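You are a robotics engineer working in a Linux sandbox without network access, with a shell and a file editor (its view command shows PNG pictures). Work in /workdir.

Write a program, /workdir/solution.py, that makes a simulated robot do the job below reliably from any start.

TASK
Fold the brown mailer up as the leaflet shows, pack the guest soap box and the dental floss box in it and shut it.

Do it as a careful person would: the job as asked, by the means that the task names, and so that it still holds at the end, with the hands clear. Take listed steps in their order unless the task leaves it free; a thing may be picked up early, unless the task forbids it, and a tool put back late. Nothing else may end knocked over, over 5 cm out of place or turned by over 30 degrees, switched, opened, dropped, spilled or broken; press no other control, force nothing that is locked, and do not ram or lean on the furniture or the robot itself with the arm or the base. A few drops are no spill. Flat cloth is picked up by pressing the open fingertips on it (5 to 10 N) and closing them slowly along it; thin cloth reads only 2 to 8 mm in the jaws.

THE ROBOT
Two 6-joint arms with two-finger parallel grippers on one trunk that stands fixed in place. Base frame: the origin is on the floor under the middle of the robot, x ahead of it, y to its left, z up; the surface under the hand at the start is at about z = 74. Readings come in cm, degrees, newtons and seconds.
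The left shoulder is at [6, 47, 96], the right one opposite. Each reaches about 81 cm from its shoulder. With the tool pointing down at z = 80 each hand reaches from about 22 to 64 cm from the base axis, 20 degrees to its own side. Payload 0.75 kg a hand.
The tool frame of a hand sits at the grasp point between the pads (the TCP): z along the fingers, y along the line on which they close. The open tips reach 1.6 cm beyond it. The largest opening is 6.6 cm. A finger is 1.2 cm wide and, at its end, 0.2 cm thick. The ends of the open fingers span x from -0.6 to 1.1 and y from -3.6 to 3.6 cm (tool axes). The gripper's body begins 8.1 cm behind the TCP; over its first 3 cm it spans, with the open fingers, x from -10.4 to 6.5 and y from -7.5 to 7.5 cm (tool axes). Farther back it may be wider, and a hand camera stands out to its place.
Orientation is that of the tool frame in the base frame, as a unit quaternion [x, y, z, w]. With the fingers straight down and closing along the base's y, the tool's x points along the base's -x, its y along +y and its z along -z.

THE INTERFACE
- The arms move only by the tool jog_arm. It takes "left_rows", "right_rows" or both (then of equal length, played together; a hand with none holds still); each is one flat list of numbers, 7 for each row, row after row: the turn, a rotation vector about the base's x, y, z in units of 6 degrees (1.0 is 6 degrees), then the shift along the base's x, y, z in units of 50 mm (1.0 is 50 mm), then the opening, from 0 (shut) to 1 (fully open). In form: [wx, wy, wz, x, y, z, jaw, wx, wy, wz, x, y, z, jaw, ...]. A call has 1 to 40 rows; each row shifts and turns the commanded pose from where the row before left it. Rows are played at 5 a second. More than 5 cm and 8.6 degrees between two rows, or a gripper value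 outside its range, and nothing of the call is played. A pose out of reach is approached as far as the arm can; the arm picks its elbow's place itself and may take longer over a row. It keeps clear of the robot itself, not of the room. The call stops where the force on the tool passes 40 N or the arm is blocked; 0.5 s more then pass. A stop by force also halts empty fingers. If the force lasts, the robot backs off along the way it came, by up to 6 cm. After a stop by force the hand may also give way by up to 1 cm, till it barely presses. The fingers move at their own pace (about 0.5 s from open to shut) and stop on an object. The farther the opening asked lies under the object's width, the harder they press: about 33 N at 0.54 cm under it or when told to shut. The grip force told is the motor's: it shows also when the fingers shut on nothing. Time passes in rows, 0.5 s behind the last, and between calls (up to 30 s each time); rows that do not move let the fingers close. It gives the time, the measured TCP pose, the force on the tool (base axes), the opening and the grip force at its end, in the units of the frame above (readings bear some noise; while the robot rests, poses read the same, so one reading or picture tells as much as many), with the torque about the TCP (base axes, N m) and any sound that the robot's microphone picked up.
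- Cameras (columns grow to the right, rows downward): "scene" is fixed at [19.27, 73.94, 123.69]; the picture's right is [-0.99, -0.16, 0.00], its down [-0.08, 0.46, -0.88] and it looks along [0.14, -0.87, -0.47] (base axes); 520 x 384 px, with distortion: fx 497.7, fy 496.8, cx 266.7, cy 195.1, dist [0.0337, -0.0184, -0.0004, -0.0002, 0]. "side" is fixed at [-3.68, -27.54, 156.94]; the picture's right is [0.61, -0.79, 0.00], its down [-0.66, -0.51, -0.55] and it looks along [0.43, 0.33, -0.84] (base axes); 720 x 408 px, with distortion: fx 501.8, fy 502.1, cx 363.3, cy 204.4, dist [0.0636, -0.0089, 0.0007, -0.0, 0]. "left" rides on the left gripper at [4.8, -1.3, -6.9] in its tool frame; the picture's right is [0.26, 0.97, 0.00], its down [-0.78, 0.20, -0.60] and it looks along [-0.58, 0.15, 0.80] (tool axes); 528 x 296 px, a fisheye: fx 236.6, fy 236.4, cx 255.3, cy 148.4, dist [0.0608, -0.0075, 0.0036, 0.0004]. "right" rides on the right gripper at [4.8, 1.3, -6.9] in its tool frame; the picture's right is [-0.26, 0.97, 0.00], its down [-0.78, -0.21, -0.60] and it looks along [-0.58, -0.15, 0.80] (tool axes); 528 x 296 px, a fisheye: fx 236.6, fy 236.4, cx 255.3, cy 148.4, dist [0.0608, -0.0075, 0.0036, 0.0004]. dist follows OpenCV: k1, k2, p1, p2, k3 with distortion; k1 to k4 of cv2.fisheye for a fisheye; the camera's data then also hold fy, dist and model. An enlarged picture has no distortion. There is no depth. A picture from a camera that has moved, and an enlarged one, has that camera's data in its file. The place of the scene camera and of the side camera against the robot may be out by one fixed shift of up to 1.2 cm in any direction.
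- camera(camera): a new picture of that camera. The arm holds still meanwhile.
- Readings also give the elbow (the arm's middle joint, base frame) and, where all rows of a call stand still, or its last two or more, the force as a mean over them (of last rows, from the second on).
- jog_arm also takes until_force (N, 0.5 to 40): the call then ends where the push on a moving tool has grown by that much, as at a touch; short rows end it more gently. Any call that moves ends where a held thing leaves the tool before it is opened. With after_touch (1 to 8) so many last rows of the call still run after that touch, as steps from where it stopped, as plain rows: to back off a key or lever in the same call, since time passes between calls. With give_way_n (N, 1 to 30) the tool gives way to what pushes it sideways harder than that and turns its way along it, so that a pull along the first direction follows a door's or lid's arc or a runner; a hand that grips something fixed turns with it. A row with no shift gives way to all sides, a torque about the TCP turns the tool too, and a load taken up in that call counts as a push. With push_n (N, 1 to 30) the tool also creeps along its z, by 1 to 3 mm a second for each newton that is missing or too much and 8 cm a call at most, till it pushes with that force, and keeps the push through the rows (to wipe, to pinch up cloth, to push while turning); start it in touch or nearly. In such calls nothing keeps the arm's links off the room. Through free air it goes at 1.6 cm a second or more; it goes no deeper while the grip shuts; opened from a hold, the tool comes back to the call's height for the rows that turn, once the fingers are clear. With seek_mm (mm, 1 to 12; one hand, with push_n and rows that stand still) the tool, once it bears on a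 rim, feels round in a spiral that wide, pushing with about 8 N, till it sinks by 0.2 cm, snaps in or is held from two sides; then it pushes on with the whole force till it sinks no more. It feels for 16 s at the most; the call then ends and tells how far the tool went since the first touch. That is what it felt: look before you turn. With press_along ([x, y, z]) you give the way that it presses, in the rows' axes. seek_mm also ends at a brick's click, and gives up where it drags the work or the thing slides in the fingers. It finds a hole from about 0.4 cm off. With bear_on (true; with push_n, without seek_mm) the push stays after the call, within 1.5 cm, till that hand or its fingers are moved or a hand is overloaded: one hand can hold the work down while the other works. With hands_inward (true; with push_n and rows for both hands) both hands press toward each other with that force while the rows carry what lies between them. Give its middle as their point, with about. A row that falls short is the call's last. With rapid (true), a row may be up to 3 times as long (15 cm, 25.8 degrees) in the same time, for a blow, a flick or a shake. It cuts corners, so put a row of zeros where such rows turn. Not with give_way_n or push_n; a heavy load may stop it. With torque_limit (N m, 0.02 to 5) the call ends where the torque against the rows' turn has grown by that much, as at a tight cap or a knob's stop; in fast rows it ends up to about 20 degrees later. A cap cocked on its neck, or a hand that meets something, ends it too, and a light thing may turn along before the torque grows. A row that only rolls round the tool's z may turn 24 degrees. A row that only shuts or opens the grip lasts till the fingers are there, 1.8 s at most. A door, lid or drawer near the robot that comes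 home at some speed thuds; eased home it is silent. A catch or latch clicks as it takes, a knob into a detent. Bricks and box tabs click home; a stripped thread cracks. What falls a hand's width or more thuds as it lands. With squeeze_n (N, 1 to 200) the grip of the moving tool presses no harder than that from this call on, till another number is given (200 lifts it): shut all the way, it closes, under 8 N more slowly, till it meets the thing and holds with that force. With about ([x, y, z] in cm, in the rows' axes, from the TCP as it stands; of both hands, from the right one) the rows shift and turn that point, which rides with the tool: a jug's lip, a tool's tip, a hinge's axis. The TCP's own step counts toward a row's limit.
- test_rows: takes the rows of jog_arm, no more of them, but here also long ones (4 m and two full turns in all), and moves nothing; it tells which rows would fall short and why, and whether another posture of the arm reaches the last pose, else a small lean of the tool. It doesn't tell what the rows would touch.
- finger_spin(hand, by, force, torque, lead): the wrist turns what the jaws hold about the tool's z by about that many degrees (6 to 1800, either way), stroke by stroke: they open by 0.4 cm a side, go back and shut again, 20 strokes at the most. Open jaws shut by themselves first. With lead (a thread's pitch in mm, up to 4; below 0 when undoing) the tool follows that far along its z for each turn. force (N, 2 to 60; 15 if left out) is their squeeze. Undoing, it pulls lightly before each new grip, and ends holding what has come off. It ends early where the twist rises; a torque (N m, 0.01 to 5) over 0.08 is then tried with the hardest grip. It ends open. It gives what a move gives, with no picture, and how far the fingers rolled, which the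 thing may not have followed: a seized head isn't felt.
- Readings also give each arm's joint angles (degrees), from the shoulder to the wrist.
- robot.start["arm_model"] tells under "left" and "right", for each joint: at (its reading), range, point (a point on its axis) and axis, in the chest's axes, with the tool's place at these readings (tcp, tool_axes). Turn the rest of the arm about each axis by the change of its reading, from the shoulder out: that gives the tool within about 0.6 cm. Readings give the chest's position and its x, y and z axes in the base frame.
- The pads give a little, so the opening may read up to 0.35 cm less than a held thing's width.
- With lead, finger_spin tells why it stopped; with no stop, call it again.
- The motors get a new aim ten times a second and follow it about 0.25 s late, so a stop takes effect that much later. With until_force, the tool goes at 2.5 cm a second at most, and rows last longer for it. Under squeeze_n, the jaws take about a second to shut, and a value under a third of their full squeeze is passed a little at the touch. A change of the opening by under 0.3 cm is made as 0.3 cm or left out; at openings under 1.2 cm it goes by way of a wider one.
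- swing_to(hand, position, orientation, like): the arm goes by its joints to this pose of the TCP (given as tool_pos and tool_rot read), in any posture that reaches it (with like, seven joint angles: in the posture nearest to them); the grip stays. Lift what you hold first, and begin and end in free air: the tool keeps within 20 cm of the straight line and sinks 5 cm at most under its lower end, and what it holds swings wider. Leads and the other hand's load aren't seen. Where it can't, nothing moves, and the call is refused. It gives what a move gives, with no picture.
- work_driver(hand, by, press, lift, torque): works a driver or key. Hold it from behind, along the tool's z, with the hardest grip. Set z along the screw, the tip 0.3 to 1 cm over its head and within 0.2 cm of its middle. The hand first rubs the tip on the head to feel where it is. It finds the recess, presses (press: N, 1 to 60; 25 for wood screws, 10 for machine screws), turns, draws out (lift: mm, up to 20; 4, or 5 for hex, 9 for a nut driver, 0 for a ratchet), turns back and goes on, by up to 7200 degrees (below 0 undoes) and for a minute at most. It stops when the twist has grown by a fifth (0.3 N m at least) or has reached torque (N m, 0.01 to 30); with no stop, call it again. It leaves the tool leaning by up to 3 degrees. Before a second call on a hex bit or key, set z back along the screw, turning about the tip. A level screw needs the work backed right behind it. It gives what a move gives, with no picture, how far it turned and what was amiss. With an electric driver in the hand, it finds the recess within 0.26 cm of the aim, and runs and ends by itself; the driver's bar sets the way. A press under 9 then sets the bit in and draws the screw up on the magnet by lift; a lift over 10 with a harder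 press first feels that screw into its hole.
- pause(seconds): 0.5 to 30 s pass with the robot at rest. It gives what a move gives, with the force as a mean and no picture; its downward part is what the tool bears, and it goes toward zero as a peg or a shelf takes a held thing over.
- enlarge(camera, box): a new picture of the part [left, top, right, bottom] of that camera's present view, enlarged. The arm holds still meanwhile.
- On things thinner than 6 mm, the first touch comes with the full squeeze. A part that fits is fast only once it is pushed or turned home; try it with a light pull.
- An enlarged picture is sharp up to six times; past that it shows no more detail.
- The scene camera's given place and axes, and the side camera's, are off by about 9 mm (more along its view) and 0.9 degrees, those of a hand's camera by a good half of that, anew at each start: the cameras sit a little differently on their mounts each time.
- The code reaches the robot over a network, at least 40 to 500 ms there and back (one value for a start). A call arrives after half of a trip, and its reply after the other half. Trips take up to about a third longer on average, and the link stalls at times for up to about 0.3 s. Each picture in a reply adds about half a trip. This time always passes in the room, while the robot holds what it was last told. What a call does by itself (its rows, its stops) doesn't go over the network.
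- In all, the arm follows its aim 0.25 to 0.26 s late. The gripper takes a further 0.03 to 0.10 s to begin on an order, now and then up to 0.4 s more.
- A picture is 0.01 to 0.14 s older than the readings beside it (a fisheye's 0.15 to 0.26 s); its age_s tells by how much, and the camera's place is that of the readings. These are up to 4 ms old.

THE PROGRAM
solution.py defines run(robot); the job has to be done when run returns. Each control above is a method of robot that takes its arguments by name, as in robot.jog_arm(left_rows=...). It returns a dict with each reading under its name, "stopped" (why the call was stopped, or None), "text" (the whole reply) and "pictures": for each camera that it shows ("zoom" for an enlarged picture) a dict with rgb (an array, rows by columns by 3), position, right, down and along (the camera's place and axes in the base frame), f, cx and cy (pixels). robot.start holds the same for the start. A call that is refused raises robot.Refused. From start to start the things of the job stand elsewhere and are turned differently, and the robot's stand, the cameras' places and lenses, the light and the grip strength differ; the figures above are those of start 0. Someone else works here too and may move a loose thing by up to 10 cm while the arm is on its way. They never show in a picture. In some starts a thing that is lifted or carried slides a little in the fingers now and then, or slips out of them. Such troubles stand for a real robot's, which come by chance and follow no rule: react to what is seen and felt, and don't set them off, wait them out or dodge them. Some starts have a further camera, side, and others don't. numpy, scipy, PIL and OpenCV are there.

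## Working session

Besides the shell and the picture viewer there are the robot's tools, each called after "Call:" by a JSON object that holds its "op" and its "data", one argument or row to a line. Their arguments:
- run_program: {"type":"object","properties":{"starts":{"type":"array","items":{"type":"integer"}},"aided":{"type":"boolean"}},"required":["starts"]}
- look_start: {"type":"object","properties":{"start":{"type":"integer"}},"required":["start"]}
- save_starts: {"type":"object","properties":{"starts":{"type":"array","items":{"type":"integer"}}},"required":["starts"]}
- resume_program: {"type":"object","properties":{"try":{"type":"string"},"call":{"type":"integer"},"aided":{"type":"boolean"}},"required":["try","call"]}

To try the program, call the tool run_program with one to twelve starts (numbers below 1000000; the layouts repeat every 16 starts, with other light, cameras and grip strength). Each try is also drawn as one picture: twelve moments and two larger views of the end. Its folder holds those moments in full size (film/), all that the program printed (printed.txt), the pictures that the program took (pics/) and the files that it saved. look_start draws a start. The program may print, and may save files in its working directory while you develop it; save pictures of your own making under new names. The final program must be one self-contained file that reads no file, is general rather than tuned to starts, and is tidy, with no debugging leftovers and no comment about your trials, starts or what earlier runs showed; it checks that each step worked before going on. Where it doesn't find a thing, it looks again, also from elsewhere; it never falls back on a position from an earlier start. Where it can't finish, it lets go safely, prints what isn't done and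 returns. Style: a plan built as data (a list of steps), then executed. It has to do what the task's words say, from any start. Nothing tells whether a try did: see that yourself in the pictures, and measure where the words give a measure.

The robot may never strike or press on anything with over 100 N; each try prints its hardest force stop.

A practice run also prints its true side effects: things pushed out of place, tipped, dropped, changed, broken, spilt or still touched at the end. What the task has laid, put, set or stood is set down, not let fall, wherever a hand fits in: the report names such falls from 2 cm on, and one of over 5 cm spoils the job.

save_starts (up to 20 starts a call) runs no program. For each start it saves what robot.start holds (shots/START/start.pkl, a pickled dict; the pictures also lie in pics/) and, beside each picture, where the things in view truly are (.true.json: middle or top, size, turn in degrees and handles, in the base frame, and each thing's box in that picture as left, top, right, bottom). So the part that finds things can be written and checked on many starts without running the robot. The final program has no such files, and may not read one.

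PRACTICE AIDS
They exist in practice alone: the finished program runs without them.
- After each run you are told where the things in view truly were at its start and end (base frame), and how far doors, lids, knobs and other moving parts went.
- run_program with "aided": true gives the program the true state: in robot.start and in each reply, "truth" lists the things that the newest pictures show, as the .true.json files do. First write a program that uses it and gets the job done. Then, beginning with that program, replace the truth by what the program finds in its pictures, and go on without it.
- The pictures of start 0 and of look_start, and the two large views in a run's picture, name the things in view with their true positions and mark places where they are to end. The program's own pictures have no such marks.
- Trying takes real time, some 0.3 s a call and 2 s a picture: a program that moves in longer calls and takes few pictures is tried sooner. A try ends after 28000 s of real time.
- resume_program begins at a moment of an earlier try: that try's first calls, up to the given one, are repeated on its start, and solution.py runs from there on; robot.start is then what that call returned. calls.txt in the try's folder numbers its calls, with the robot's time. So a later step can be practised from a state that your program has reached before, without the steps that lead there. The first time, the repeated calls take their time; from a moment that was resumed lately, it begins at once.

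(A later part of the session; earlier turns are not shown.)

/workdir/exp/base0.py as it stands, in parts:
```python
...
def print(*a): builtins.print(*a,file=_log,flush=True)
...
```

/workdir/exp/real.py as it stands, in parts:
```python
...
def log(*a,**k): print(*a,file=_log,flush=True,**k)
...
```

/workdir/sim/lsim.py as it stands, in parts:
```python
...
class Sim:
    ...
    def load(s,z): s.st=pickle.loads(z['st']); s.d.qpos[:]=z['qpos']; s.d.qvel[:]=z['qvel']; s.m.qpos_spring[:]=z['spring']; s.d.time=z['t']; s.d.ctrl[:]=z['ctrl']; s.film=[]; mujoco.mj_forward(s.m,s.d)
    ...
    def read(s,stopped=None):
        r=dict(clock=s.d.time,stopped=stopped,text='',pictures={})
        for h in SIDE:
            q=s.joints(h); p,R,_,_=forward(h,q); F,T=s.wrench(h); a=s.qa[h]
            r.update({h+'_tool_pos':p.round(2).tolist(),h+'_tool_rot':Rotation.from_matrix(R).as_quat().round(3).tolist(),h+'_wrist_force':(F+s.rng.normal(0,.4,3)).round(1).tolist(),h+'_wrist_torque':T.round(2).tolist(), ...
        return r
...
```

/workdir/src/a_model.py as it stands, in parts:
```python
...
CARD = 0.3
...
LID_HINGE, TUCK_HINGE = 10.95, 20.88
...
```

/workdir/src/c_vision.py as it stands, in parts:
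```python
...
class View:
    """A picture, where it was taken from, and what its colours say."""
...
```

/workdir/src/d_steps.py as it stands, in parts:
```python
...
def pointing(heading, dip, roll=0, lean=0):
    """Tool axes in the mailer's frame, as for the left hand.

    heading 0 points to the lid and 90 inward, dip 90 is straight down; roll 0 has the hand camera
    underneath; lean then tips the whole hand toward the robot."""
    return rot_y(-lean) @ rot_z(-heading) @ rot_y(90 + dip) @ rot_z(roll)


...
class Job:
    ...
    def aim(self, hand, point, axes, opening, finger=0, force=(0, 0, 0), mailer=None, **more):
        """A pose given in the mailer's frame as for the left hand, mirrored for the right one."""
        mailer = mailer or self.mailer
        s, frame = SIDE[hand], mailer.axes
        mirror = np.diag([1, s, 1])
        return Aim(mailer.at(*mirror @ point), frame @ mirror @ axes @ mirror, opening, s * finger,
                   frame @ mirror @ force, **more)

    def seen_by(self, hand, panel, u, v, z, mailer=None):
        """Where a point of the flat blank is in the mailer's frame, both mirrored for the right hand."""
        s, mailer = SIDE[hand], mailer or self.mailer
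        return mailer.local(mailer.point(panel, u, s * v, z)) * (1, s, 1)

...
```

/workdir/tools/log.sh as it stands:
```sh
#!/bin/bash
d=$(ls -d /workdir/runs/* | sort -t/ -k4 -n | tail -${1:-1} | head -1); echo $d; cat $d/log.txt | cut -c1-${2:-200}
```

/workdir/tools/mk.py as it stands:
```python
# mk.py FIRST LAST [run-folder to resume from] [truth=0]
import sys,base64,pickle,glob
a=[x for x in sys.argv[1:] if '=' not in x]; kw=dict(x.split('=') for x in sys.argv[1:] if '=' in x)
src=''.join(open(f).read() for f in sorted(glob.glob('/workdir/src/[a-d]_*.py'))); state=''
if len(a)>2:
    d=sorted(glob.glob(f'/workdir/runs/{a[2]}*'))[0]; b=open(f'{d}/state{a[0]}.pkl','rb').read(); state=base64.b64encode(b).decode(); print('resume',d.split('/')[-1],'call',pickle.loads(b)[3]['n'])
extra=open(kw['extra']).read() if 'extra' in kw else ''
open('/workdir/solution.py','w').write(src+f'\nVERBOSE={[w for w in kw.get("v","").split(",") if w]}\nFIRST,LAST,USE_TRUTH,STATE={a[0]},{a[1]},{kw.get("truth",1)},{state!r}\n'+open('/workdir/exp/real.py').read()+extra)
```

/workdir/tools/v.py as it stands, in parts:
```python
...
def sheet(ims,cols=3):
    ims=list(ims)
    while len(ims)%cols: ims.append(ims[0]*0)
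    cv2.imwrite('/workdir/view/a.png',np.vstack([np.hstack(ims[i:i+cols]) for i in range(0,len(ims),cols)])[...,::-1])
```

```bash
cd /workdir && cat sim/dev.py && cat tools/post.py
```

```text
# dev.py FROM TO [seed=..] [film=n] [view=az,el;az,el] [t=a,b] [half=..] [at=u,v,z] [P overrides]
import sys,os,pickle
sys.path.insert(0,'/workdir/sim')
from lsim import *
np.set_printoptions(precision=1,suppress=True,linewidth=200)
for f in('b_motion','c_vision','d_steps'): exec(compile(open(f'/workdir/src/{f}.py').read(),f'/workdir/src/{f}.py','exec'))
class Eyes:
    def __init__(s,robot,arms): s.sim=robot
    def view(s,h): return None
    def track(s,m=None,*a,**k):
        m=Mailer(0,0,0); m.state=s.sim.truth()+s.sim.rng.normal(0,1,3+len(CREASES))*np.r_[.08,.08,.3,[1.5]*len(CREASES)]*s.sim.noise; return m
    def item(s,n): t=s.sim.item(n); return t[[0,1,3]]+s.sim.rng.normal(0,1,3)*(.1,.1,1.5)*s.sim.noise
Job.survey=lambda s:setattr(s,'mailer',s.eyes.track())
def short(t): return 'M %.1f %.1f %.0f | '%tuple(t[:3])+' '.join('%s=%.0f'%(''.join(w[0] for w in n.split()) if ' ' in n else n,a) for n,a in zip(CREASES,t[3:]) if abs(a)>2.5)
def state(job): return pickle.dumps(({h:vars(a) for h,a in job.arms.arms.items()},{k:v for k,v in vars(job).items() if k not in('arms','eyes')}))
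def restore(job,z):
    A,J=pickle.loads(z)
    for h in SIDE: vars(job.arms[h]).update(A[h])
    vars(job).update(J)
AB={(''.join(w[0] for w in n.split()) if ' ' in n else n):n for n in CREASES}
def setup(sim,init):
    init=dict(init); a=sim.m.joint('m').qposadr[0]; N=sim.rng.normal(0,1,3)*sim.noise
    x,y,h=init.pop('x',39.5)+N[0]*.7,init.pop('y',0)+N[1]*.7,np.radians(init.pop('h',0)+N[2]*2); sim.d.qpos[a:a+7]=(x/100,y/100,.7401,np.cos(h/2),0,0,np.sin(h/2))
    for n,v in init.items():
        for nn in([n] if n in AB else ['l'+n,'r'+n]):
            j=sim.m.joint(AB[nn]).qposadr[0]; q,r=v if isinstance(v,tuple) else [v+sim.rng.normal(0,1.5)*sim.noise]*2; sim.d.qpos[j]=np.radians(q); sim.m.qpos_spring[j]=np.radians(r)
    sim.wait(0.5); sim.film=[]
def go(a,b,seed=0,noise=1,save=True,quiet=False,layout=-1,init=None,**kw):
    sim=Sim(layout,seed,noise,**kw); job=Job(sim)
    if init: setup(sim,init); job.survey()
    elif a>0: z=pickle.load(open(f'/workdir/sim/snap{a}.pkl','rb')); sim.load(z[0]); restore(job,z[1])
    for i in range(a,b+1):
        st=PLAN[i]; sim.tag='%d'%i; n0=len(sim.film)
        try: getattr(job,st[0])(*st[1:])
        except Failed as e: print('FAILED',i,repr(e)); b=-1
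        if not quiet:
            print(i,st,'t=%.0f'%sim.d.time,short(sim.truth()))
            if len(sim.film)>n0:
                T=np.degrees([f[2][sim.ha] for f in sim.film[n0:]]); print('     max',short(np.r_[0,0,0,T.max(0)*(T.max(0)>T[-1]+8)])[13:],end=' |')
            print('    ','; '.join('%s/%s %.0fN@%.0f'%(k[1],k[2],v[1],v[0]) for k,v in sim.events.items() if k[0]==sim.tag).replace('left','L').replace('right','R').replace('_finger','f'))
        if b<0: break
        if save: pickle.dump((sim.save(),state(job)),open(f'/workdir/sim/snap{i+1}.pkl','wb'))
    return sim,job
def film(sim,n,views,t=None,half=17,at=(0,0,6),cols=6,W=230,H=200):
    F=[f for f in sim.film if t is None or t[0]<=f[0]<=t[1]]; a=sim.m.joint('m').qposadr[0]
    Q=np.array([f[2] for f in F]); e=np.cumsum(np.r_[0,np.abs(np.diff(Q[:,sim.ha],axis=0)).max(1).clip(0,0.1)+0.1*np.abs(np.diff(Q[:,:16],axis=0)).max(1)+1e-5])
    cells=[]
    for k in np.searchsorted(e,np.linspace(e[-1]/n/2,e[-1],n)):
        f=F[min(k,len(F)-1)]; im=np.vstack([sim.render(f[2],np.r_[f[2][a:a+2]*100,74]+at,az,el,half,W,H) for az,el in views]); cv2.putText(im,'%s %.1f'%(f[1],f[0]),(3,12),0,0.4,(200,0,0),1); im[:,-1]=255; im[-2:]=255; cells.append(im)
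    while len(cells)%cols: cells.append(cells[0]*0)
    cv2.imwrite('/workdir/view/a.png',np.vstack([np.hstack(cells[i:i+cols]) for i in range(0,len(cells),cols)])[...,::-1])
def trace(sim,h,t0,t1,every=1):
    d=mujoco.MjData(sim.m); last=None
    for t,tag,q in [f for f in sim.film if t0<=f[0]<=t1][::every]:
        if last is not None and np.abs(q-last).max()<2e-3: continue
        last=q; d.qpos[:]=q; mujoco.mj_kinematics(sim.m,d); b=d.body('bottom'); B=b.xmat.reshape(3,3); yaw=np.degrees(np.arctan2(B[1,0],B[0,0]))
        T=[((d.body(h+'_finger%d'%i).xpos*100+d.body(h+'_hand').xmat.reshape(3,3)@TIP-np.r_[b.xpos[:2]*100,74])@rot_z(yaw)) for i in(0,1)]
        print('%.1f'%t,*['(%.2f %.2f %.2f)'%tuple(x) for x in T[:1+(np.linalg.norm(T[0]-T[1])>.2)]],short(np.r_[b.xpos[:2]*100,yaw,np.degrees(q[sim.ha])*(np.abs(q[sim.ha]-sim.film[0][2][sim.ha])>.05)]),'tilt %.0f'%np.degrees(np.arccos(min(1,B[2,2]))) if B[2,2]<.9995 else '')
if __name__=='__main__':
    kw={k:eval('dict(%s)'%v if k=='init' else v) for k,v in(x.split('=',1) for x in sys.argv[3:])}; fk={k:kw.pop(k) for k in('t','half','at','cols','W','H') if k in kw}; n=kw.pop('film',0); views=np.reshape(kw.pop('view',(200,30)),(-1,2)); seeds=kw.pop('seeds',None); tr=kw.pop('tr',None)
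    a,b=int(sys.argv[1]),int(sys.argv[2])
    if seeds:
        from multiprocessing import Pool
        def one(sd):
            sim,job=go(a,b,seed=sd,save=False,quiet=True,**kw); bad=[k for k,v in sim.events.items() if 'STOP' in k or 'LIMIT' in k[2] or (not any('finger' in x for x in k) and v[1]>3)]
            return '%d k%.2f f%.2f c%.2f t%.2f '%(sd,*[sim.P[k] for k in('k','mu_f','mu_c','mu_t')])+short(sim.truth())+' '+' '.join('/'.join(k)[:30] for k in bad)
        for r in Pool(2).imap(one,range(1,seeds+1)): print(r)
    else:
        sim,job=go(a,b,save=kw.pop('save','seed' not in kw),**kw)
        if tr: trace(sim,['right','left'][tr[0]],*tr[1:])
        if n: film(sim,n,views,**fk)
# posture search helpers: exec this file
import sys; sys.path.insert(0,'/workdir/sim')
from scipy.spatial import ConvexHull
import itertools
for f in('a_model','b_motion','c_vision','d_steps'): exec(open(f'/workdir/src/{f}.py').read())
np.set_printoptions(precision=1,suppress=True,linewidth=200)
FINE={n:panel_points(p['outline'],0.6) for n,p in PANELS.items()}
def edge_pts(V,gap=0.8):
    H=ConvexHull(V); E={tuple(sorted(e)) for t in H.simplices for e in itertools.combinations(t,2)}
    return np.vstack([np.linspace(V[a],V[b],int(np.linalg.norm(V[a]-V[b])/gap)+2) for a,b in E])
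for n,p in PANELS.items():
    o=np.c_[p['outline'],np.full(len(p['outline']),CARD/2)]
    FINE[n]=np.vstack([FINE[n]]+[np.linspace(a,b,int(np.linalg.norm(a-b)/.5)+2) for a,b in zip(o,np.roll(o,1,0))])
_c={}
def parts(hand,op):
    k=(hand,round(op,2))
    if k not in _c:
        P=hand_parts(hand,op)+[corners((-3.5,3.5),(-3.5,3.5),(-22,-17))]; _c[k]=([np.unique(ConvexHull(V).equations.round(4),axis=0) for V in P],[edge_pts(V) for V in P])
    return _c[k]
def mk(x=40,y=0,h=0,**k):
    m=Mailer(x,y,h); AB={(''.join(w[0] for w in n.split()) if ' ' in n else n):n for n in CREASES}
    for n,a in k.items():
        for nn in([n] if n in AB else ['l'+n,'r'+n]): m[AB[nn]]=a
    return m
def cloud(ms,skip=()):
    return np.unique(np.vstack([FINE[n]@a.T+s for m in ms for n,(a,s) in m.frames().items() if n not in skip]).round(2),axis=0)
def hand_cloud(hand,aim): return np.vstack(parts(hand,aim.opening)[1])@aim.axes.T+aim.tcp()
def gap(hand,aim,pts,near=1.5):
    """least gap; fingers count as a cone (gap scaled up near the tips)"""
    E,P=parts(hand,aim.opening); L=(pts-aim.tcp())@aim.axes; g=[]
    for i,e in enumerate(E):
        d=(L@e[:,:3].T+e[:,3]).max(1)-0.15
        if i<2: d=d[L[:,2]<1.6-near]
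        g.append(d.min() if len(d) else 9)
    W=np.vstack([p[p[:,2]<1.6-3] for p in P])@aim.axes.T+aim.tcp()
    g+=[W[:,2].min()-TABLE-0.3,np.maximum(W[:,0]-18,W[:,2]-84.5).min()]
    return min(g),int(np.argmin(g))
def margin(hand,aim):
    sets,short=inverse(hand,aim.tcp(),aim.axes); r=np.linalg.norm(aim.tcp()-aim.axes[:,2]*WRIST_TO_TCP-shoulder(hand))
    q=max(sets,key=lambda q:np.minimum(q-JOINT_LOW,JOINT_HIGH-q).min())
    return np.minimum(q-JOINT_LOW,JOINT_HIGH-q).min(),r,q
class J(Job):
    def __init__(s,m): s.mailer=m
def search(hand,point,pts,m,H,D,R,L=(0,),op=0,finger=0,top=8,near=1.5,reach=57.5):
    j=J(m); out=[]
    for p in itertools.product(H,D,R,L):
        a=j.aim(hand,point,pointing(*p),op,finger); mg,r,q=margin(hand,a)
        if mg<4 or r>reach: continue
        out.append((*gap(hand,a,pts,near),p,r,q))
    out.sort(key=lambda o:-o[0])
    for o in out[:top]: print('%.2f part %d'%o[:2],o[2],'r %.0f'%o[3],o[4].round())
    return out
class Dry(Job):
    def __init__(s,m): s.mailer=m.copy(); s.aims={'left':[],'right':[]}; s.arms=s; s.holds={}
    def hold(s,*a,**k): pass
    def look(s,*a,**k): pass
    def let_go(s,*a,**k): pass
    def wait(s,*a): pass
    def follow(s,hand,path,*a,**k): s.aims[hand]+=path
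    def together(s,f,*a,**k):
        for h in SIDE: s.aims[h]+=f(h)
    def stroke(s,paths,**k):
        for h,p in paths.items(): s.aims[h]+=p
def dense(A): return [a.toward(b,t) for a,b in zip(A,A[1:]) for t in(0,.5)]+A[-1:]
def swept(m,step,hand,*a):
    j=Dry(m); getattr(j,step)(hand,*a); A=dense(j.aims[hand])
    return np.unique((np.vstack([hand_cloud(hand,x) for x in A])/.5).round()*.5,axis=0)
def high(p): return p[p[:,2]>74.6]

def joints(hand,A):
    """best joint track through aims: (margin, least |q5|, greatest reach, lo, hi)"""
    arm=Arm.__new__(Arm); arm.hand=hand; out=[]
    for q in inverse(hand,A[0].tcp(),A[0].axes)[0]:
        Q=[]
        for a in dense(A): q=arm.solve(a,q)[0]; Q.append(q)
        Q=np.array(Q); out.append((round(np.minimum(Q-JOINT_LOW,JOINT_HIGH-Q).min()),round(np.abs(Q[:,4]).min()),round(max(margin(hand,a)[1] for a in A)),Q.min(0).round(),Q.max(0).round()))
    return max(out,key=lambda o:o[0])
```

```bash
cd /workdir && export OMP_NUM_THREADS=1 && tools/e <<'EOF'
sub(D,"on = self.aim(hand, (-1.2, 8.1, 6.45), pointing(90, 52, 180), 5)","on = self.aim(hand, (-0.8, 8.3, 6.55), pointing(90, 36, 180), 6)")
sub(D,"return self.seen_by(hand, panel, TUCK_HINGE + u, 2, -0.15, shape)","return self.seen_by(hand, panel, TUCK_HINGE + u, 0, -0.15, shape)")
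sub(D,"TUCK_HINGE - 1.8, 3, CARD / 2 - behind","TUCK_HINGE - 1.8, 1, CARD / 2 - behind")
EOF
python3 sim/dev.py 19 22 init=back=89,front=88,be=90,fe=90,o=90,t=90,i=90,x=41,tuck=72 noise=0 save=0; python3 tools/mk.py 19 22 052_start1 v=wing,lid
```

```text
19 ('bend_wings',) t=24 M 41.1 0.1 1 | front=88 back=89 tuck=72 lbe=90 lfe=90 lw=47 lo=90 lt=90 li=90 rbe=90 rfe=90 rw=47 ro=90 rt=90 ri=90
     max  lw=86 rw=87 |     L wing/Lf 60N@13; R wing/Rf 82N@13
20 ('press_wings',) t=47 M 41.0 0.1 1 | front=88 back=89 tuck=72 lbe=90 lfe=90 lw=93 lo=90 lt=90 li=90 rbe=90 rfe=90 rw=93 ro=90 rt=90 ri=90
     max  lid=10 lw=160 rw=160 |     L wing/Lf 35N@32; R wing/Rf 35N@32; Lf/lid 16N@35; lid/Rf 15N@35
21 ('lower_lid', 'left') t=78 M 40.9 0.1 1 | front=88 back=91 lid=39 tuck=72 lbe=90 lfe=90 lw=92 lo=90 lt=90 li=90 rbe=90 rfe=90 rw=92 ro=90 rt=96 ri=85
     max  lid=69 |     R top/Rf 4N@58; Lf/lid 2N@68
22 ('shut_lid', 'left') t=109 M 41.4 0.1 -2 | front=86 back=91 lid=89 tuck=90 lbe=90 lfe=90 lw=92 lo=90 lt=90 li=90 rbe=90 rfe=90 rw=91 ro=90 rt=95 ri=85
     max  tuck=112 |     R top/Rf 8N@78; Lf/tuck 5N@91; R wing/Rf 9N@97; Lf/lid 19N@101
resume 052_start1 call 334
```

Call:
{"op": "resume_program", "data": {
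  "try": "052_start1",
  "call": 334,
  "aided": true
}}

```text
start 1: the program ran to its end; ended at 698 s after 67 calls; force stops 0; side effects: order box right roll is still touched; picture: runs/054_start1/film.png
truly, at the start (base frame, cm): brown mailer middle [32.8, 1.0, 74.1], turned -114.0 degrees; guest soap box middle [45.9, 35.8, 74.9], turned 141.0 degrees; brown mailer inside top [33.2, 0.8, 74.3], turned -114.0 degrees; dental floss box middle [29.4, -27.3, 74.8], turned 27.0 degrees; brown mailer left front ear middle [30.0, 14.0, 74.1], turned to -0.0 degrees (shut 90.0, open 0.0); brown mailer left outer wall middle [37.7, 11.7, 74.1], turned to -0.0 degrees (shut 90.0, open 0.0); brown mailer right wall top middle [26.6, -12.7, 74.1], turned to -0.0 degrees (shut 90.0, open 0.0); brown mailer left wall top middle [39.0, 14.6, 74.1], turned to -0.0 degrees (shut 90.0, open 0.0); brown mailer right inner wall middle [25.3, -15.5, 74.1], turned to -0.0 degrees (shut 90.0, open 0.0); brown mailer right outer wall middle [27.9, -9.7, 74.1], turned to -0.0 degrees (shut 90.0, open 0.0); brown mailer left inner wall middle [40.3, 17.5, 74.1], turned to -0.0 degrees (shut 90.0, open 0.0); brown mailer right front ear middle [21.1, -5.5, 74.1], turned to -0.0 degrees (shut 90.0, open 0.0); brown mailer right back ear middle [35.5, -12.1, 74.1], turned to 0.0 degrees (shut 90.0, open 0.0); brown mailer front wall middle [25.5, 4.3, 74.1], turned to 0.0 degrees (shut 90.0, open 0.0); brown mailer left back ear middle [44.4, 7.5, 74.1], turned to 0.0 degrees (shut 90.0, open 0.0); brown mailer right lid wing middle [43.3, -14.6, 74.1], turned to 0.0 degrees (shut 90.0, open 0.0)
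truly, at the end (base frame, cm): brown mailer middle [42.8, 0.4, 74.2], turned -95.0 degrees; guest soap box middle [45.9, 35.8, 74.9], turned 141.0 degrees; dental floss box middle [29.4, -27.3, 74.8], turned 27.0 degrees; brown mailer right wall top middle [42.1, -8.1, 80.0], turned to 89.1 degrees (shut 90.0, open 0.0); brown mailer right outer wall middle [42.1, -8.4, 77.1], turned to 89.8 degrees (shut 90.0, open 0.0); brown mailer right front ear middle [39.2, -7.9, 76.9], turned to 89.5 degrees (shut 90.0, open 0.0); brown mailer right inner wall middle [42.1, -7.7, 77.1], turned to 90.2 degrees (shut 90.0, open 0.0); brown mailer right lid wing middle [42.3, -6.9, 77.7], turned to 101.7 degrees (shut 90.0, open 0.0); brown mailer lid middle [42.8, 0.4, 79.7], turned to 91.4 degrees (shut 90.0, open 0.0); brown mailer tuck flap middle [37.9, 0.8, 76.9], turned to 88.2 degrees (shut 90.0, open 0.0); brown mailer front wall middle [37.6, 0.8, 77.0], turned to 89.2 degrees (shut 90.0, open 0.0); brown mailer back wall middle [47.9, 0.0, 77.1], turned to 91.2 degrees (shut 90.0, open 0.0); brown mailer left wall top middle [43.5, 8.9, 79.9], turned to 94.0 degrees (shut 90.0, open 0.0); brown mailer left lid wing middle [43.5, 7.6, 77.7], turned to 100.9 degrees (shut 90.0, open 0.0); brown mailer left inner wall middle [43.4, 8.5, 77.1], turned to 85.3 degrees (shut 90.0, open 0.0); brown mailer left outer wall middle [43.5, 9.2, 77.1], turned to 89.5 degrees (shut 90.0, open 0.0)
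truly, parts that move: brown mailer left front ear turns from 90 (shut) to 0 (open) degrees: -0 at the start, -0 to 89.4 on the way, 89.4 at the end; brown mailer left outer wall turns from 90 (shut) to 0 (open) degrees: -0 at the start, -0 to 89.5 on the way, 89.5 at the end; brown mailer right wall top turns from 90 (shut) to 0 (open) degrees: -0 at the start, -0 to 89.1 on the way, 89.1 at the end; brown mailer left wall top turns from 90 (shut) to 0 (open) degrees: -0 at the start, -0 to 94.1 on the way, 94 at the end; brown mailer right inner wall turns from 90 (shut) to 0 (open) degrees: -0 at the start, -0 to 90.3 on the way, 90.2 at the end; brown mailer right outer wall turns from 90 (shut) to 0 (open) degrees: -0 at the start, -0 to 90.4 on the way, 89.8 at the end; brown mailer left inner wall turns from 90 (shut) to 0 (open) degrees: -0 at the start, -0 to 85.3 on the way, 85.3 at the end; brown mailer right front ear turns from 90 (shut) to 0 (open) degrees: -0 at the start, -0 to 90 on the way, 89.5 at the end
```

```bash
cd /workdir && tools/log.sh 1 200 | grep -v "err M.*| $"
```

```text
/workdir/runs/054_start1
19 ('bend_wings',) t=579 call 335
      l aim [-5.42  6.1  10.78] d [-0.09 -0.01 -0.57] F [ 6. -6. -4.] 2.97
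   look c340 M 40.6 0.2 1.0 | front=89 back=90 tuck=72 lbe=89 lfe=89 lo=90 lt=94 li=85 rbe=89 rfe=89 ro=90 rt=89 ri=90 
      l aim [ 4.85 16.84 13.36] d [-0.15  0.09 -0.22] F [-0.  0. -3.] 4.46
      r aim [  5.   -16.84  13.36] d [-0.01 -0.01 -0.18] F [-4.  1. -1.] 4.48
      l aim [ 4.85 16.84 13.36] d [-0.04  0.03 -0.06] F [-1. -0. -4.] 4.46
      l aim [ 2.67  7.85 11.51] d [-0.06 -0.02  0.02] F [-2.  5.  4.] 0.19
      r aim [ 2.67 -7.85 11.51] d [-0.13 -0.05 -0.  ] F [-1. -6.  3.] 0.19
   wait c346 M 40.5 0.0 1.0 | lw=85 rw=86 
      l aim [-1.05 13.16 13.  ] d [-0.03  0.18 -0.29] F [ 4. -4. -7.] 3.97
      r aim [ -1.05 -13.16  13.  ] d [ 0.12 -0.11 -0.02] F [ 4.  4. -8.] 3.97
20 ('press_wings',) t=606 call 348
   look c352 M 40.7 0.0 1.0 | lw=47 rw=48 
      l aim [ 3.06 10.94 11.32] d [-0.26 -0.09 -0.29] F [-6.  2.  4.] 4.19
      r aim [  3.02 -10.92  11.32] d [-0.16 -0.1  -0.52] F [-6. -3.  4.] 4.19
      l aim [ 3.06 10.94 11.32] d [-0.02 -0.14 -0.17] F [-7.  2.  5.] 4.19
      r aim [  3.02 -10.92  11.32] d [ 0.04 -0.03 -0.13] F [ 0. -1. -5.] 4.19
      l aim [ 3.67  4.25 11.33] d [ 0.52  0.51 -0.14] F [-7.  6.  3.] 1.57
      r aim [ 3.67 -4.25 11.33] d [ 0.54 -0.55  0.05] F [-6. -6.  4.] 1.43
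      l aim [ 4.45  4.25 11.34] d [ 0.43  0.38 -0.15] F [-6.  5.  5.] 0.62
      r aim [ 4.45 -4.25 11.34] d [ 0.47 -0.36  0.05] F [-2. -3.  3.] 0.7
   wait c359 M 40.9 -0.1 1.0 | lw=172 rw=172 
      l aim [ 1.37 15.88 13.36] d [ 0.12  0.1  -0.31] F [ 8. -1. -7.] 5.13
      r aim [  1.37 -15.88  13.36] d [ 0.09 -0.02 -0.37] F [ 7.  3. -6.] 5.16
21 ('lower_lid', 'left') t=631 call 361
      r aim [-0.8  -8.3   7.35] d [-0.18 -0.02 -0.3 ] F [-5. -4.  4.] 5.97
      r aim [-0.8  -8.3   7.35] d [-0.02 -0.03 -0.17] F [ 0.  1. -6.] 5.97
      r aim [-0.8  -8.3   6.55] d [-0.09  0.03 -0.05] F [-8. -7. 21.] 5.91
   look c370 M 42.0 0.2 0.0 | lw=101 rw=102 
      l aim [ 6.93  1.   14.12] d [ 0.13 -0.16  0.09] F [ 4. -2.  2.] 0.0
      l aim [-2.51  1.    8.81] d [ 0.24  0.17 -0.  ] F [ 8. -5. -1.] 0.0
   wait c375 M 42.0 0.2 0.0 | lid=73 
      l aim [ 2.08  4.54 16.43] d [-0.15  0.19 -0.54] F [ 9. -7. -4.] 0.0
22 ('shut_lid', 'left') t=663 call 377
   look c381 M 42.0 0.2 0.0 | lid=41 
      l aim [-4.76  0.29 13.35] d [ 0.04  0.13 -0.03] F [ 1. -2.  4.] 5.16
      l aim [-3.28 -0.    8.82] d [ 0.23  0.68 -0.91] F [  3. -10.  -2.] 3.86
      l aim [-3.28 -0.    8.82] d [ 0.29  0.62 -0.47] F [-2.  1. -4.] 3.86
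      l aim [-3.28 -0.    8.82] d [0.35 0.01 0.08] F [ 1.  0. -3.] 3.7
   wait c388 M 42.8 0.4 -4.0 | lid=53 tuck=113 
      l aim [-3.96 -0.    6.43] d [ 0.15 -0.03  0.2 ] F [-2.  2.  4.] 4.02
      l aim [-3.96 -0.    6.43] d [ 0.06 -0.03  0.05] F [-1.  1.  5.] 3.97
   wait c392 M 42.8 0.4 -5.0 | lid=67 tuck=105 
      l aim [-1.95 -0.    6.63] d [-0.17 -0.31  0.31] F [ 2. -0.  5.] 4.97
   wait c395 M 42.8 0.4 -5.0 | lid=84 tuck=95 
      l aim [-1.98  0.    6.11] d [-0.53 -0.15 -0.2 ] F [-1.  4. 16.] 5.0
   wait c398 M 42.8 0.4 -5.0 | lid=91 tuck=88 
      l aim [-3.21  1.94 14.92] d [-0.64 -0.42  0.19] F [  6. -10.  -2.] 4.97
   end c401 M 42.8 0.4 -5.0 |  
```

View /workdir/runs/054_start1/film.png

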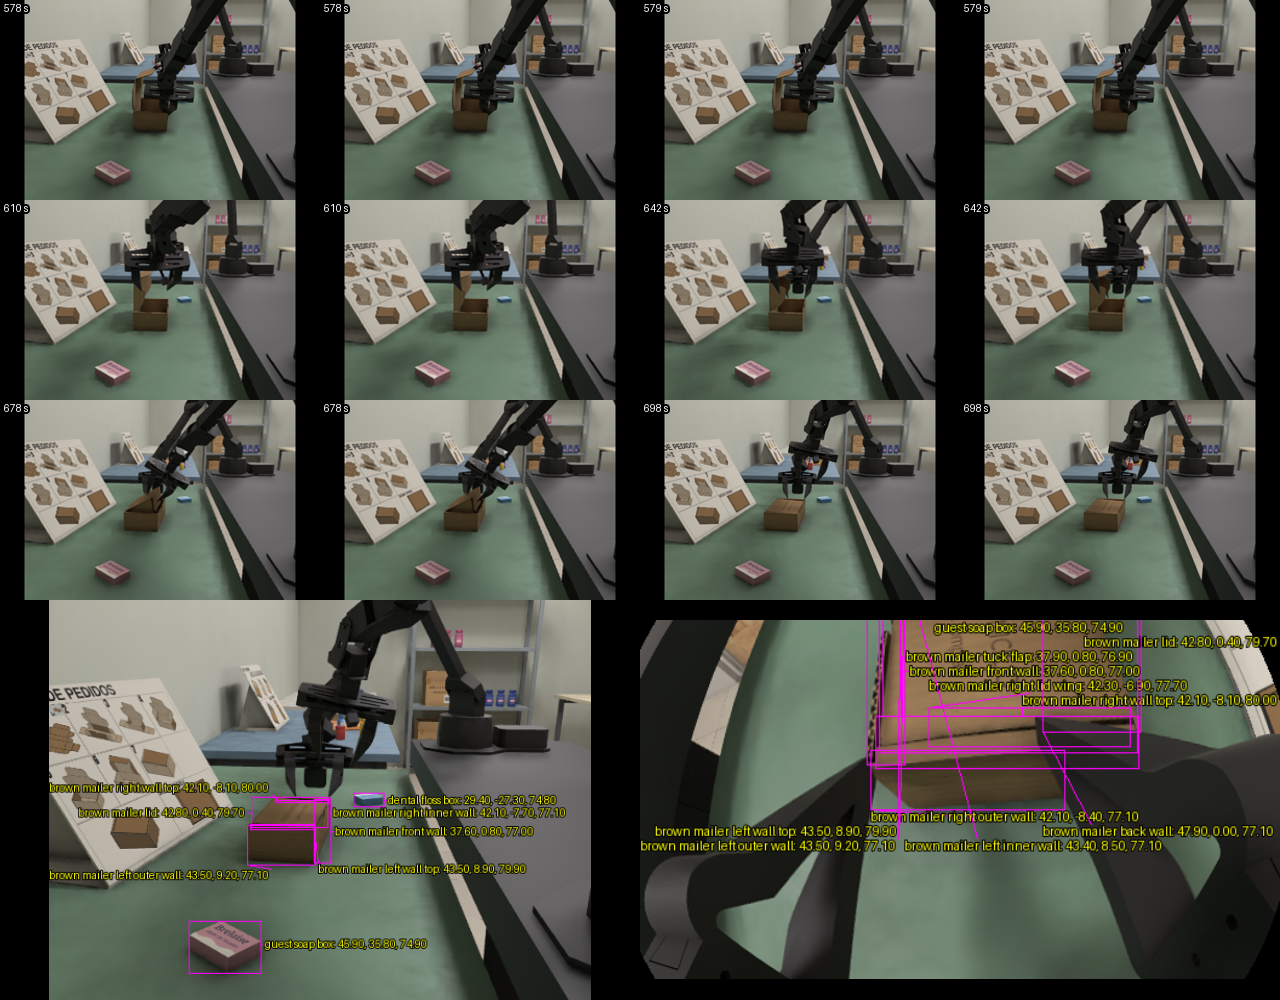

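```bash
cd /workdir
cat tools/v.py; ls shots/0 shots/0/pics; python3 - <<'EOF'
import json,glob
print(open(sorted(glob.glob('/workdir/shots/0/pics/*scene.true.json'))[0]).read()[:700])
import re
s=open('/workdir/sim/lsim.py').read(); i=s.find('LAY'); print(s[i:i+1500])
EOF
```

```text
import pickle,sys,time,glob
for f in('a_model','b_motion','c_vision','d_steps'): exec(compile(open(f'/workdir/src/{f}.py').read(),f'/workdir/src/{f}.py','exec'))
np.set_printoptions(precision=2,suppress=True,linewidth=200)
def short(t): return 'M %.2f %.2f %.1f | '%tuple(t[:3])+' '.join('%s=%.0f'%(''.join(w[0] for w in n.split()) if ' ' in n else n,a) for n,a in zip(CREASES,t[3:]) if abs(a)>2.5)
def overlay(view,m,k=1):
    im=cv2.resize(view.picture['rgb'],None,fx=k,fy=k).copy(); e=Edges(view,m.frames())
    for p in e.pixels: cv2.circle(im,tuple(((p+.5)*k*4-2).round().astype(int)),3,(0,255,255),-1,cv2.LINE_AA,2)
    return im
def sheet(ims,cols=3):
    ims=list(ims)
    while len(ims)%cols: ims.append(ims[0]*0)
    cv2.imwrite('/workdir/view/a.png',np.vstack([np.hstack(ims[i:i+cols]) for i in range(0,len(ims),cols)])[...,::-1])
shots/0:
pics
start.pkl

shots/0/pics:
000_left.json
000_left.png
000_left.true.json
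000_right.json
000_right.png
000_right.true.json
000_scene.json
000_scene.png
000_scene.true.json
000_side.json
000_side.png
000_side.true.json
{"time_s": 0.0, "things": [{"name": "brown mailer", "centre": [27.7, 3.2, 74.1], "size": [17.6, 10.3, 0.3], "yaw": -115.0, "tilt": 0, "foot_top_z": [74.0, 74.3], "box": [235, 232, 337, 300]}, {"name": "guest soap box", "centre": [43.0, 25.8, 74.9], "size": [6.8, 4.4, 1.8], "yaw": -31.0, "tilt": 0, "foot_top_z": [74.0, 75.8], "box": [134, 318, 190, 366]}, {"name": "brown mailer inside", "top": [28.0, 3.1, 74.3], "size": [13.2, 7.6], "yaw": -115.0}, {"name": "dental floss box", "centre": [35.5, -22.6, 74.8], "size": [5.2, 4.0, 1.7], "yaw": -135.0, "tilt": 0, "foot_top_z": [74.0, 75.7], "box": [253, 183, 281, 202]}, {"name": "brown mailer right lid wing", "centre": [38.0, -12.4, 74.1], "handles
LAY={0:(27.7,3.2,-115,43,25.8,35.5,-22.6),1:(32.8,1,-114,45.9,35.8,29.4,-27.3),2:(34.9,-9.3,-129,39.8,27.1,32.8,-36.1),3:(43.6,0.8,-157,67.2,34.4,26.8,-20),4:(28,-10.1,-110,40.8,23.8,49.5,-33.3),5:(33.5,3.7,-78,43.1,23.4,38.7,-28.7),6:(32.1,-5,-96,46.5,18.6,26.6,-31.5),7:(30.2,-1.9,-87,42.1,24.3,35.5,-29.1),8:(33.1,7.1,-77,53.9,39,34.6,-19.8),9:(34.1,-5.6,-97,51.6,15.1,39.5,-30.1),10:(32.9,-10.9,-54,41.5,24.1,32.9,-35.7),11:(34.4,-5.4,-62,41.8,21.6,37.5,-50.4),12:(34.1,-6.1,-87,43.4,26.5,46.2,-27),13:(37.3,-2.1,-58,39.4,23.9,35.4,-27),14:(36.5,-8.7,-126,43.9,28.7,46.5,-39.4),15:(37.5,-8,-113,44.5,18,40.9,-38.6),
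 -1:(33,0,-90,46,38,44,-38)}
def S(v,k=0.01): return ' '.join('%.6g'%(x*k) for x in np.ravel(v))
class Refused(Exception): pass
class Sim:
    Refused=Refused
    def __init__(s,layout=-1,seed=0,noise=1.0,**kw):
        rng=s.rng=np.random.default_rng(seed); s.noise=noise; U=lambda a,b:(a+b)/2+(rng.uniform(a,b)-(a+b)/2)*(noise>0)
        P=s.P=dict(k=U(1.2,1.8),mu_f=U(0.8,1.1),mu_c=U(0.55,0.9),mu_t=U(0.33,0.55),set1=U(0.55,0.62),dens=U(0.04,0.06),sag=U(0.175,0.215)); P.update(kw)
        L=LAY[layout]; meshes=[]; s.shapes={}
        def geom(V,col,extra=''):
            n='g%d'%len(meshes); V=np.asarray(V,float); meshes.append(''); s.shapes[n]=(V,col)
            lo,hi=V.min(0),V.max(0)
            if len(V)==8 and np.all((np.abs(V-lo)<1e-9)|(np.abs(V-hi)<1e-9)): return f'<geom name="{n}" type="box" pos="{S((lo+hi)/2)}" size="{S((hi-lo)/2)}" {extra}/>'
            mes
```

```bash
cd /workdir && export OMP_NUM_THREADS=1 && cat > /tmp/i1.py <<'EOF'
exec(open('/workdir/tools/v.py').read())
import json
cells={'guest soap box':[],'dental floss box':[]}; st={k:[] for k in cells}; sizes=set()
for n in range(16):
    S=pickle.load(open(f'/workdir/shots/{n}/start.pkl','rb')); seen={k:[] for k in cells}
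    for c,p in S['pictures'].items():
        T=json.load(open(f'/workdir/shots/{n}/pics/000_{c}.true.json'))['things']; v=View(p)
        for t in T:
            if t['name'] in cells:
                a,b,cc,d=t['box']; sizes.add((t['name'],*t['size'])); seen[t['name']].append(c[:2]); yaw=t['yaw']
                if min(cc-a,d-b)>10 and a>0 and b>0 and cc<p['rgb'].shape[1]-1 and d<p['rgb'].shape[0]-1:
                    x,y,h=(a+cc)//2,(b+d)//2,int(max(cc-a,d-b)*.65)
                    if c in('left','right','scene') : cells[t['name']].append(cv2.resize(cv2.getRectSubPix(p['rgb'],(2*h,2*h),(x,y)),(80,80)))
                seen[t['name']]=sorted(set(seen[t['name']]+['%d'%yaw]))
    print(n,list(seen.values()))
print(sizes)
sheet(cells['guest soap box'][:16]+cells['dental floss box'][:16],16)
EOF
python3 /tmp/i1.py
```

```text
0 [['-31', 'le', 'ri', 'sc', 'si'], ['-135', 'le', 'ri', 'sc', 'si']]
1 [['141', 'le', 'ri', 'sc', 'si'], ['27', 'le', 'ri', 'sc', 'si']]Traceback (most recent call last):
  File "/tmp/i1.py", line 10, in <module>
    a,b,cc,d=t['box']; sizes.add((t['name'],*t['size'])); seen[t['name']].append(c[:2]); yaw=t['yaw']
             ~^^^^^^^
KeyError: 'box'
```

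View /workdir/view/a.png

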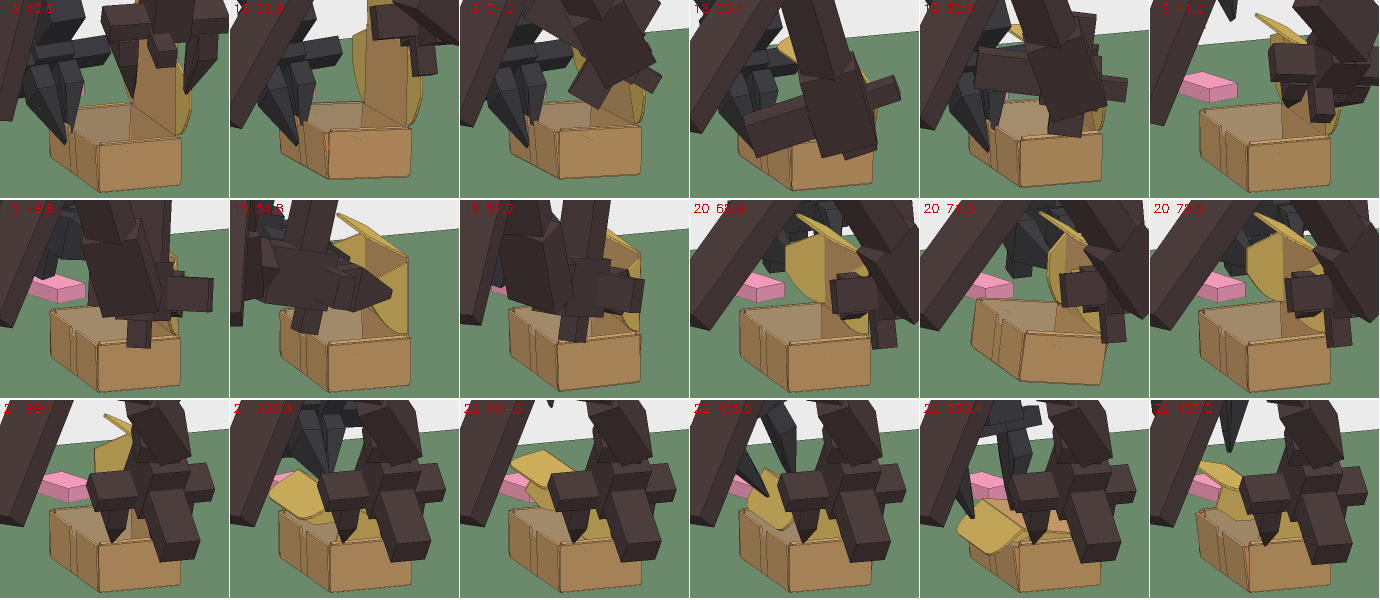

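```bash
cd /workdir && export OMP_NUM_THREADS=1 && sed -i "s/if t\['name'\] in cells:/if t['name'] in cells and 'box' in t:/" /tmp/i1.py && rm view/a.png && python3 /tmp/i1.py | tr -d "' "
```

```text
0[[-31,le,ri,sc,si],[-135,le,ri,sc,si]]
1[[141,le,ri,sc,si],[27,le,ri,sc,si]]
2[[152,le,sc,si],[81,le,ri,sc,si]]
3[[73,le,sc,si],[-71,le,ri,sc,si]]
4[[154,le,ri,sc,si],[-31,ri,sc,si]]
5[[89,le,ri,sc,si],[28,le,ri,sc,si]]
6[[88,le,ri,sc,si],[8,le,ri,sc,si]]
7[[-28,le,ri,sc,si],[166,le,ri,sc]]
8[[57,le,ri,sc,si],[-174,le,ri,sc,si]]
9[[171,le,ri,sc,si],[63,le,ri,sc,si]]
10[[-87,le,ri,sc,si],[74,le,ri,sc,si]]
11[[-86,le,ri,sc,si],[-163,le,ri,sc,si]]
12[[-142,le,ri,sc,si],[13,le,ri,sc]]
13[[95,le,ri,sc,si],[53,le,ri,sc,si]]
14[[-54,le,sc,si],[6,le,ri,sc,si]]
15[[-41,le,sc,si],[140,le,ri,sc,si]]
{(guestsoapbox,6.8,4.4,1.8),(dentalflossbox,5.2,4.0,1.7)}
```

View /workdir/view/a.png

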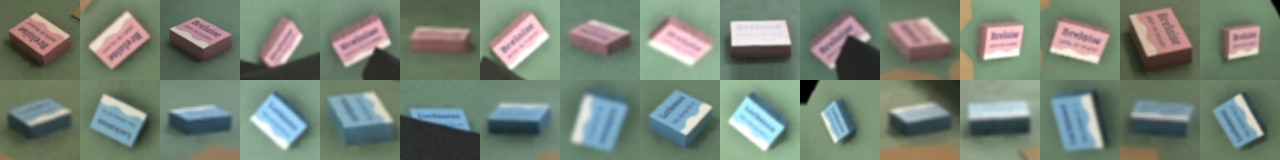

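```bash
cd /workdir && export OMP_NUM_THREADS=1 && cat > /tmp/i2.py <<'EOF'
exec(open('/workdir/tools/v.py').read())
import json
rows={}
for n in range(16):
    S=pickle.load(open(f'/workdir/shots/{n}/start.pkl','rb'))
    for c,p in S['pictures'].items():
        T=json.load(open(f'/workdir/shots/{n}/pics/000_{c}.true.json'))['things']; v=View(p)
        for t in T:
            if t['name'] in('guest soap box','dental floss box') and 'box' in t:
                a,b,cc,d=t['box']
                if min(cc-a,d-b)<12 or a<=0 or b<=0: continue
                sl=(slice(b,d),slice(a,cc)); w,y,l=v.warmth[sl],v.yellowness[sl],v.light[sl]; g=p['rgb'][sl][...,1]
                m=((w>0.06)&(y<0.12) if 'soap' in t['name'] else (w<-0.1)&(y<0))&(g>35)
                tb=v.table[max(b-10,0):d+10,max(a-10,0):cc+10]
                if m.sum()>40 and tb.sum()>30:
                    big=(slice(max(b-10,0),d+10),slice(max(a-10,0),cc+10)); k=np.unravel_index(np.argmax(l+np.log(g+15.)),l.shape)
                    rows.setdefault(t['name'],[]).append([np.median(w[m]),np.median(y[m]),np.median(v.warmth[big][tb]),np.median(v.yellowness[big][tb]),w[k],y[k],l[k]-np.median(v.light[big][tb])])
for k,r in rows.items(): print(k,len(r)); print(np.percentile(r,[0,10,50,90,100],axis=0))
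for d in sorted(glob.glob('/workdir/runs/*/views.pkl')):
    R=pickle.load(open(d,'rb')); print(d.split('/')[-2],''.join(r['kind'][0] for r in R),end='; ')
EOF
python3 /tmp/i2.py
```

```text
guest soap box 57
[[ 0.15 -0.07 -0.25  0.11 -0.01 -0.01  0.51]
 [ 0.21 -0.05 -0.22  0.16  0.    0.01  0.63]
 [ 0.25  0.01 -0.19  0.21  0.05  0.07  0.74]
 [ 0.3   0.05 -0.14  0.26  0.1   0.12  0.81]
 [ 0.35  0.07 -0.07  0.3   0.13  0.15  0.83]]
dental floss box 43
[[-0.35 -0.17 -0.24  0.11 -0.33 -0.16  0.18]
 [-0.33 -0.15 -0.23  0.15 -0.06 -0.01  0.43]
 [-0.3  -0.11 -0.18  0.2  -0.01  0.05  0.62]
 [-0.21 -0.05 -0.12  0.25  0.02  0.09  0.75]
 [-0.13 -0.03 -0.06  0.27  0.04  0.11  0.84]]
015_start1 c; 015_start12 c; 016_start1 ct; 016_start12 cttttttt; 017_start12 t; 018_start1 ct; 018_start12 ctttttttt; 019_start1 cttt; 019_start12 cttt; 020_start1 t; 022_start1 t; 023_start1 ; 024_start1 tttt; 025_start1 tttt; 026_start1 tttt; 027_start1 t; 028_start1 ttt; 029_start1 t; 030_start1 ; 031_start1 t; 032_start1 ttt; 033_start1 t; 034_start1 tt; 035_start1 tttt; 036_start1 t; 037_start1 ctttttttttttt; 037_start12 cttttt; 038_start1 tt; 039_start1 t; 040_start1 tttttt; 041_start1 t; 042_start1 t; 043_start1 t; 044_start1 cttttttttttttttt; 044_start6 ctttttttttttt; 045_start1 t; 046_start1 tt; 047_start1 t; 048_start1 tt; 049_start1 t; 050_start1 t; 051_start1 tt; 052_start1 tt; 053_start1 tt; 054_start1 tttt; 
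```

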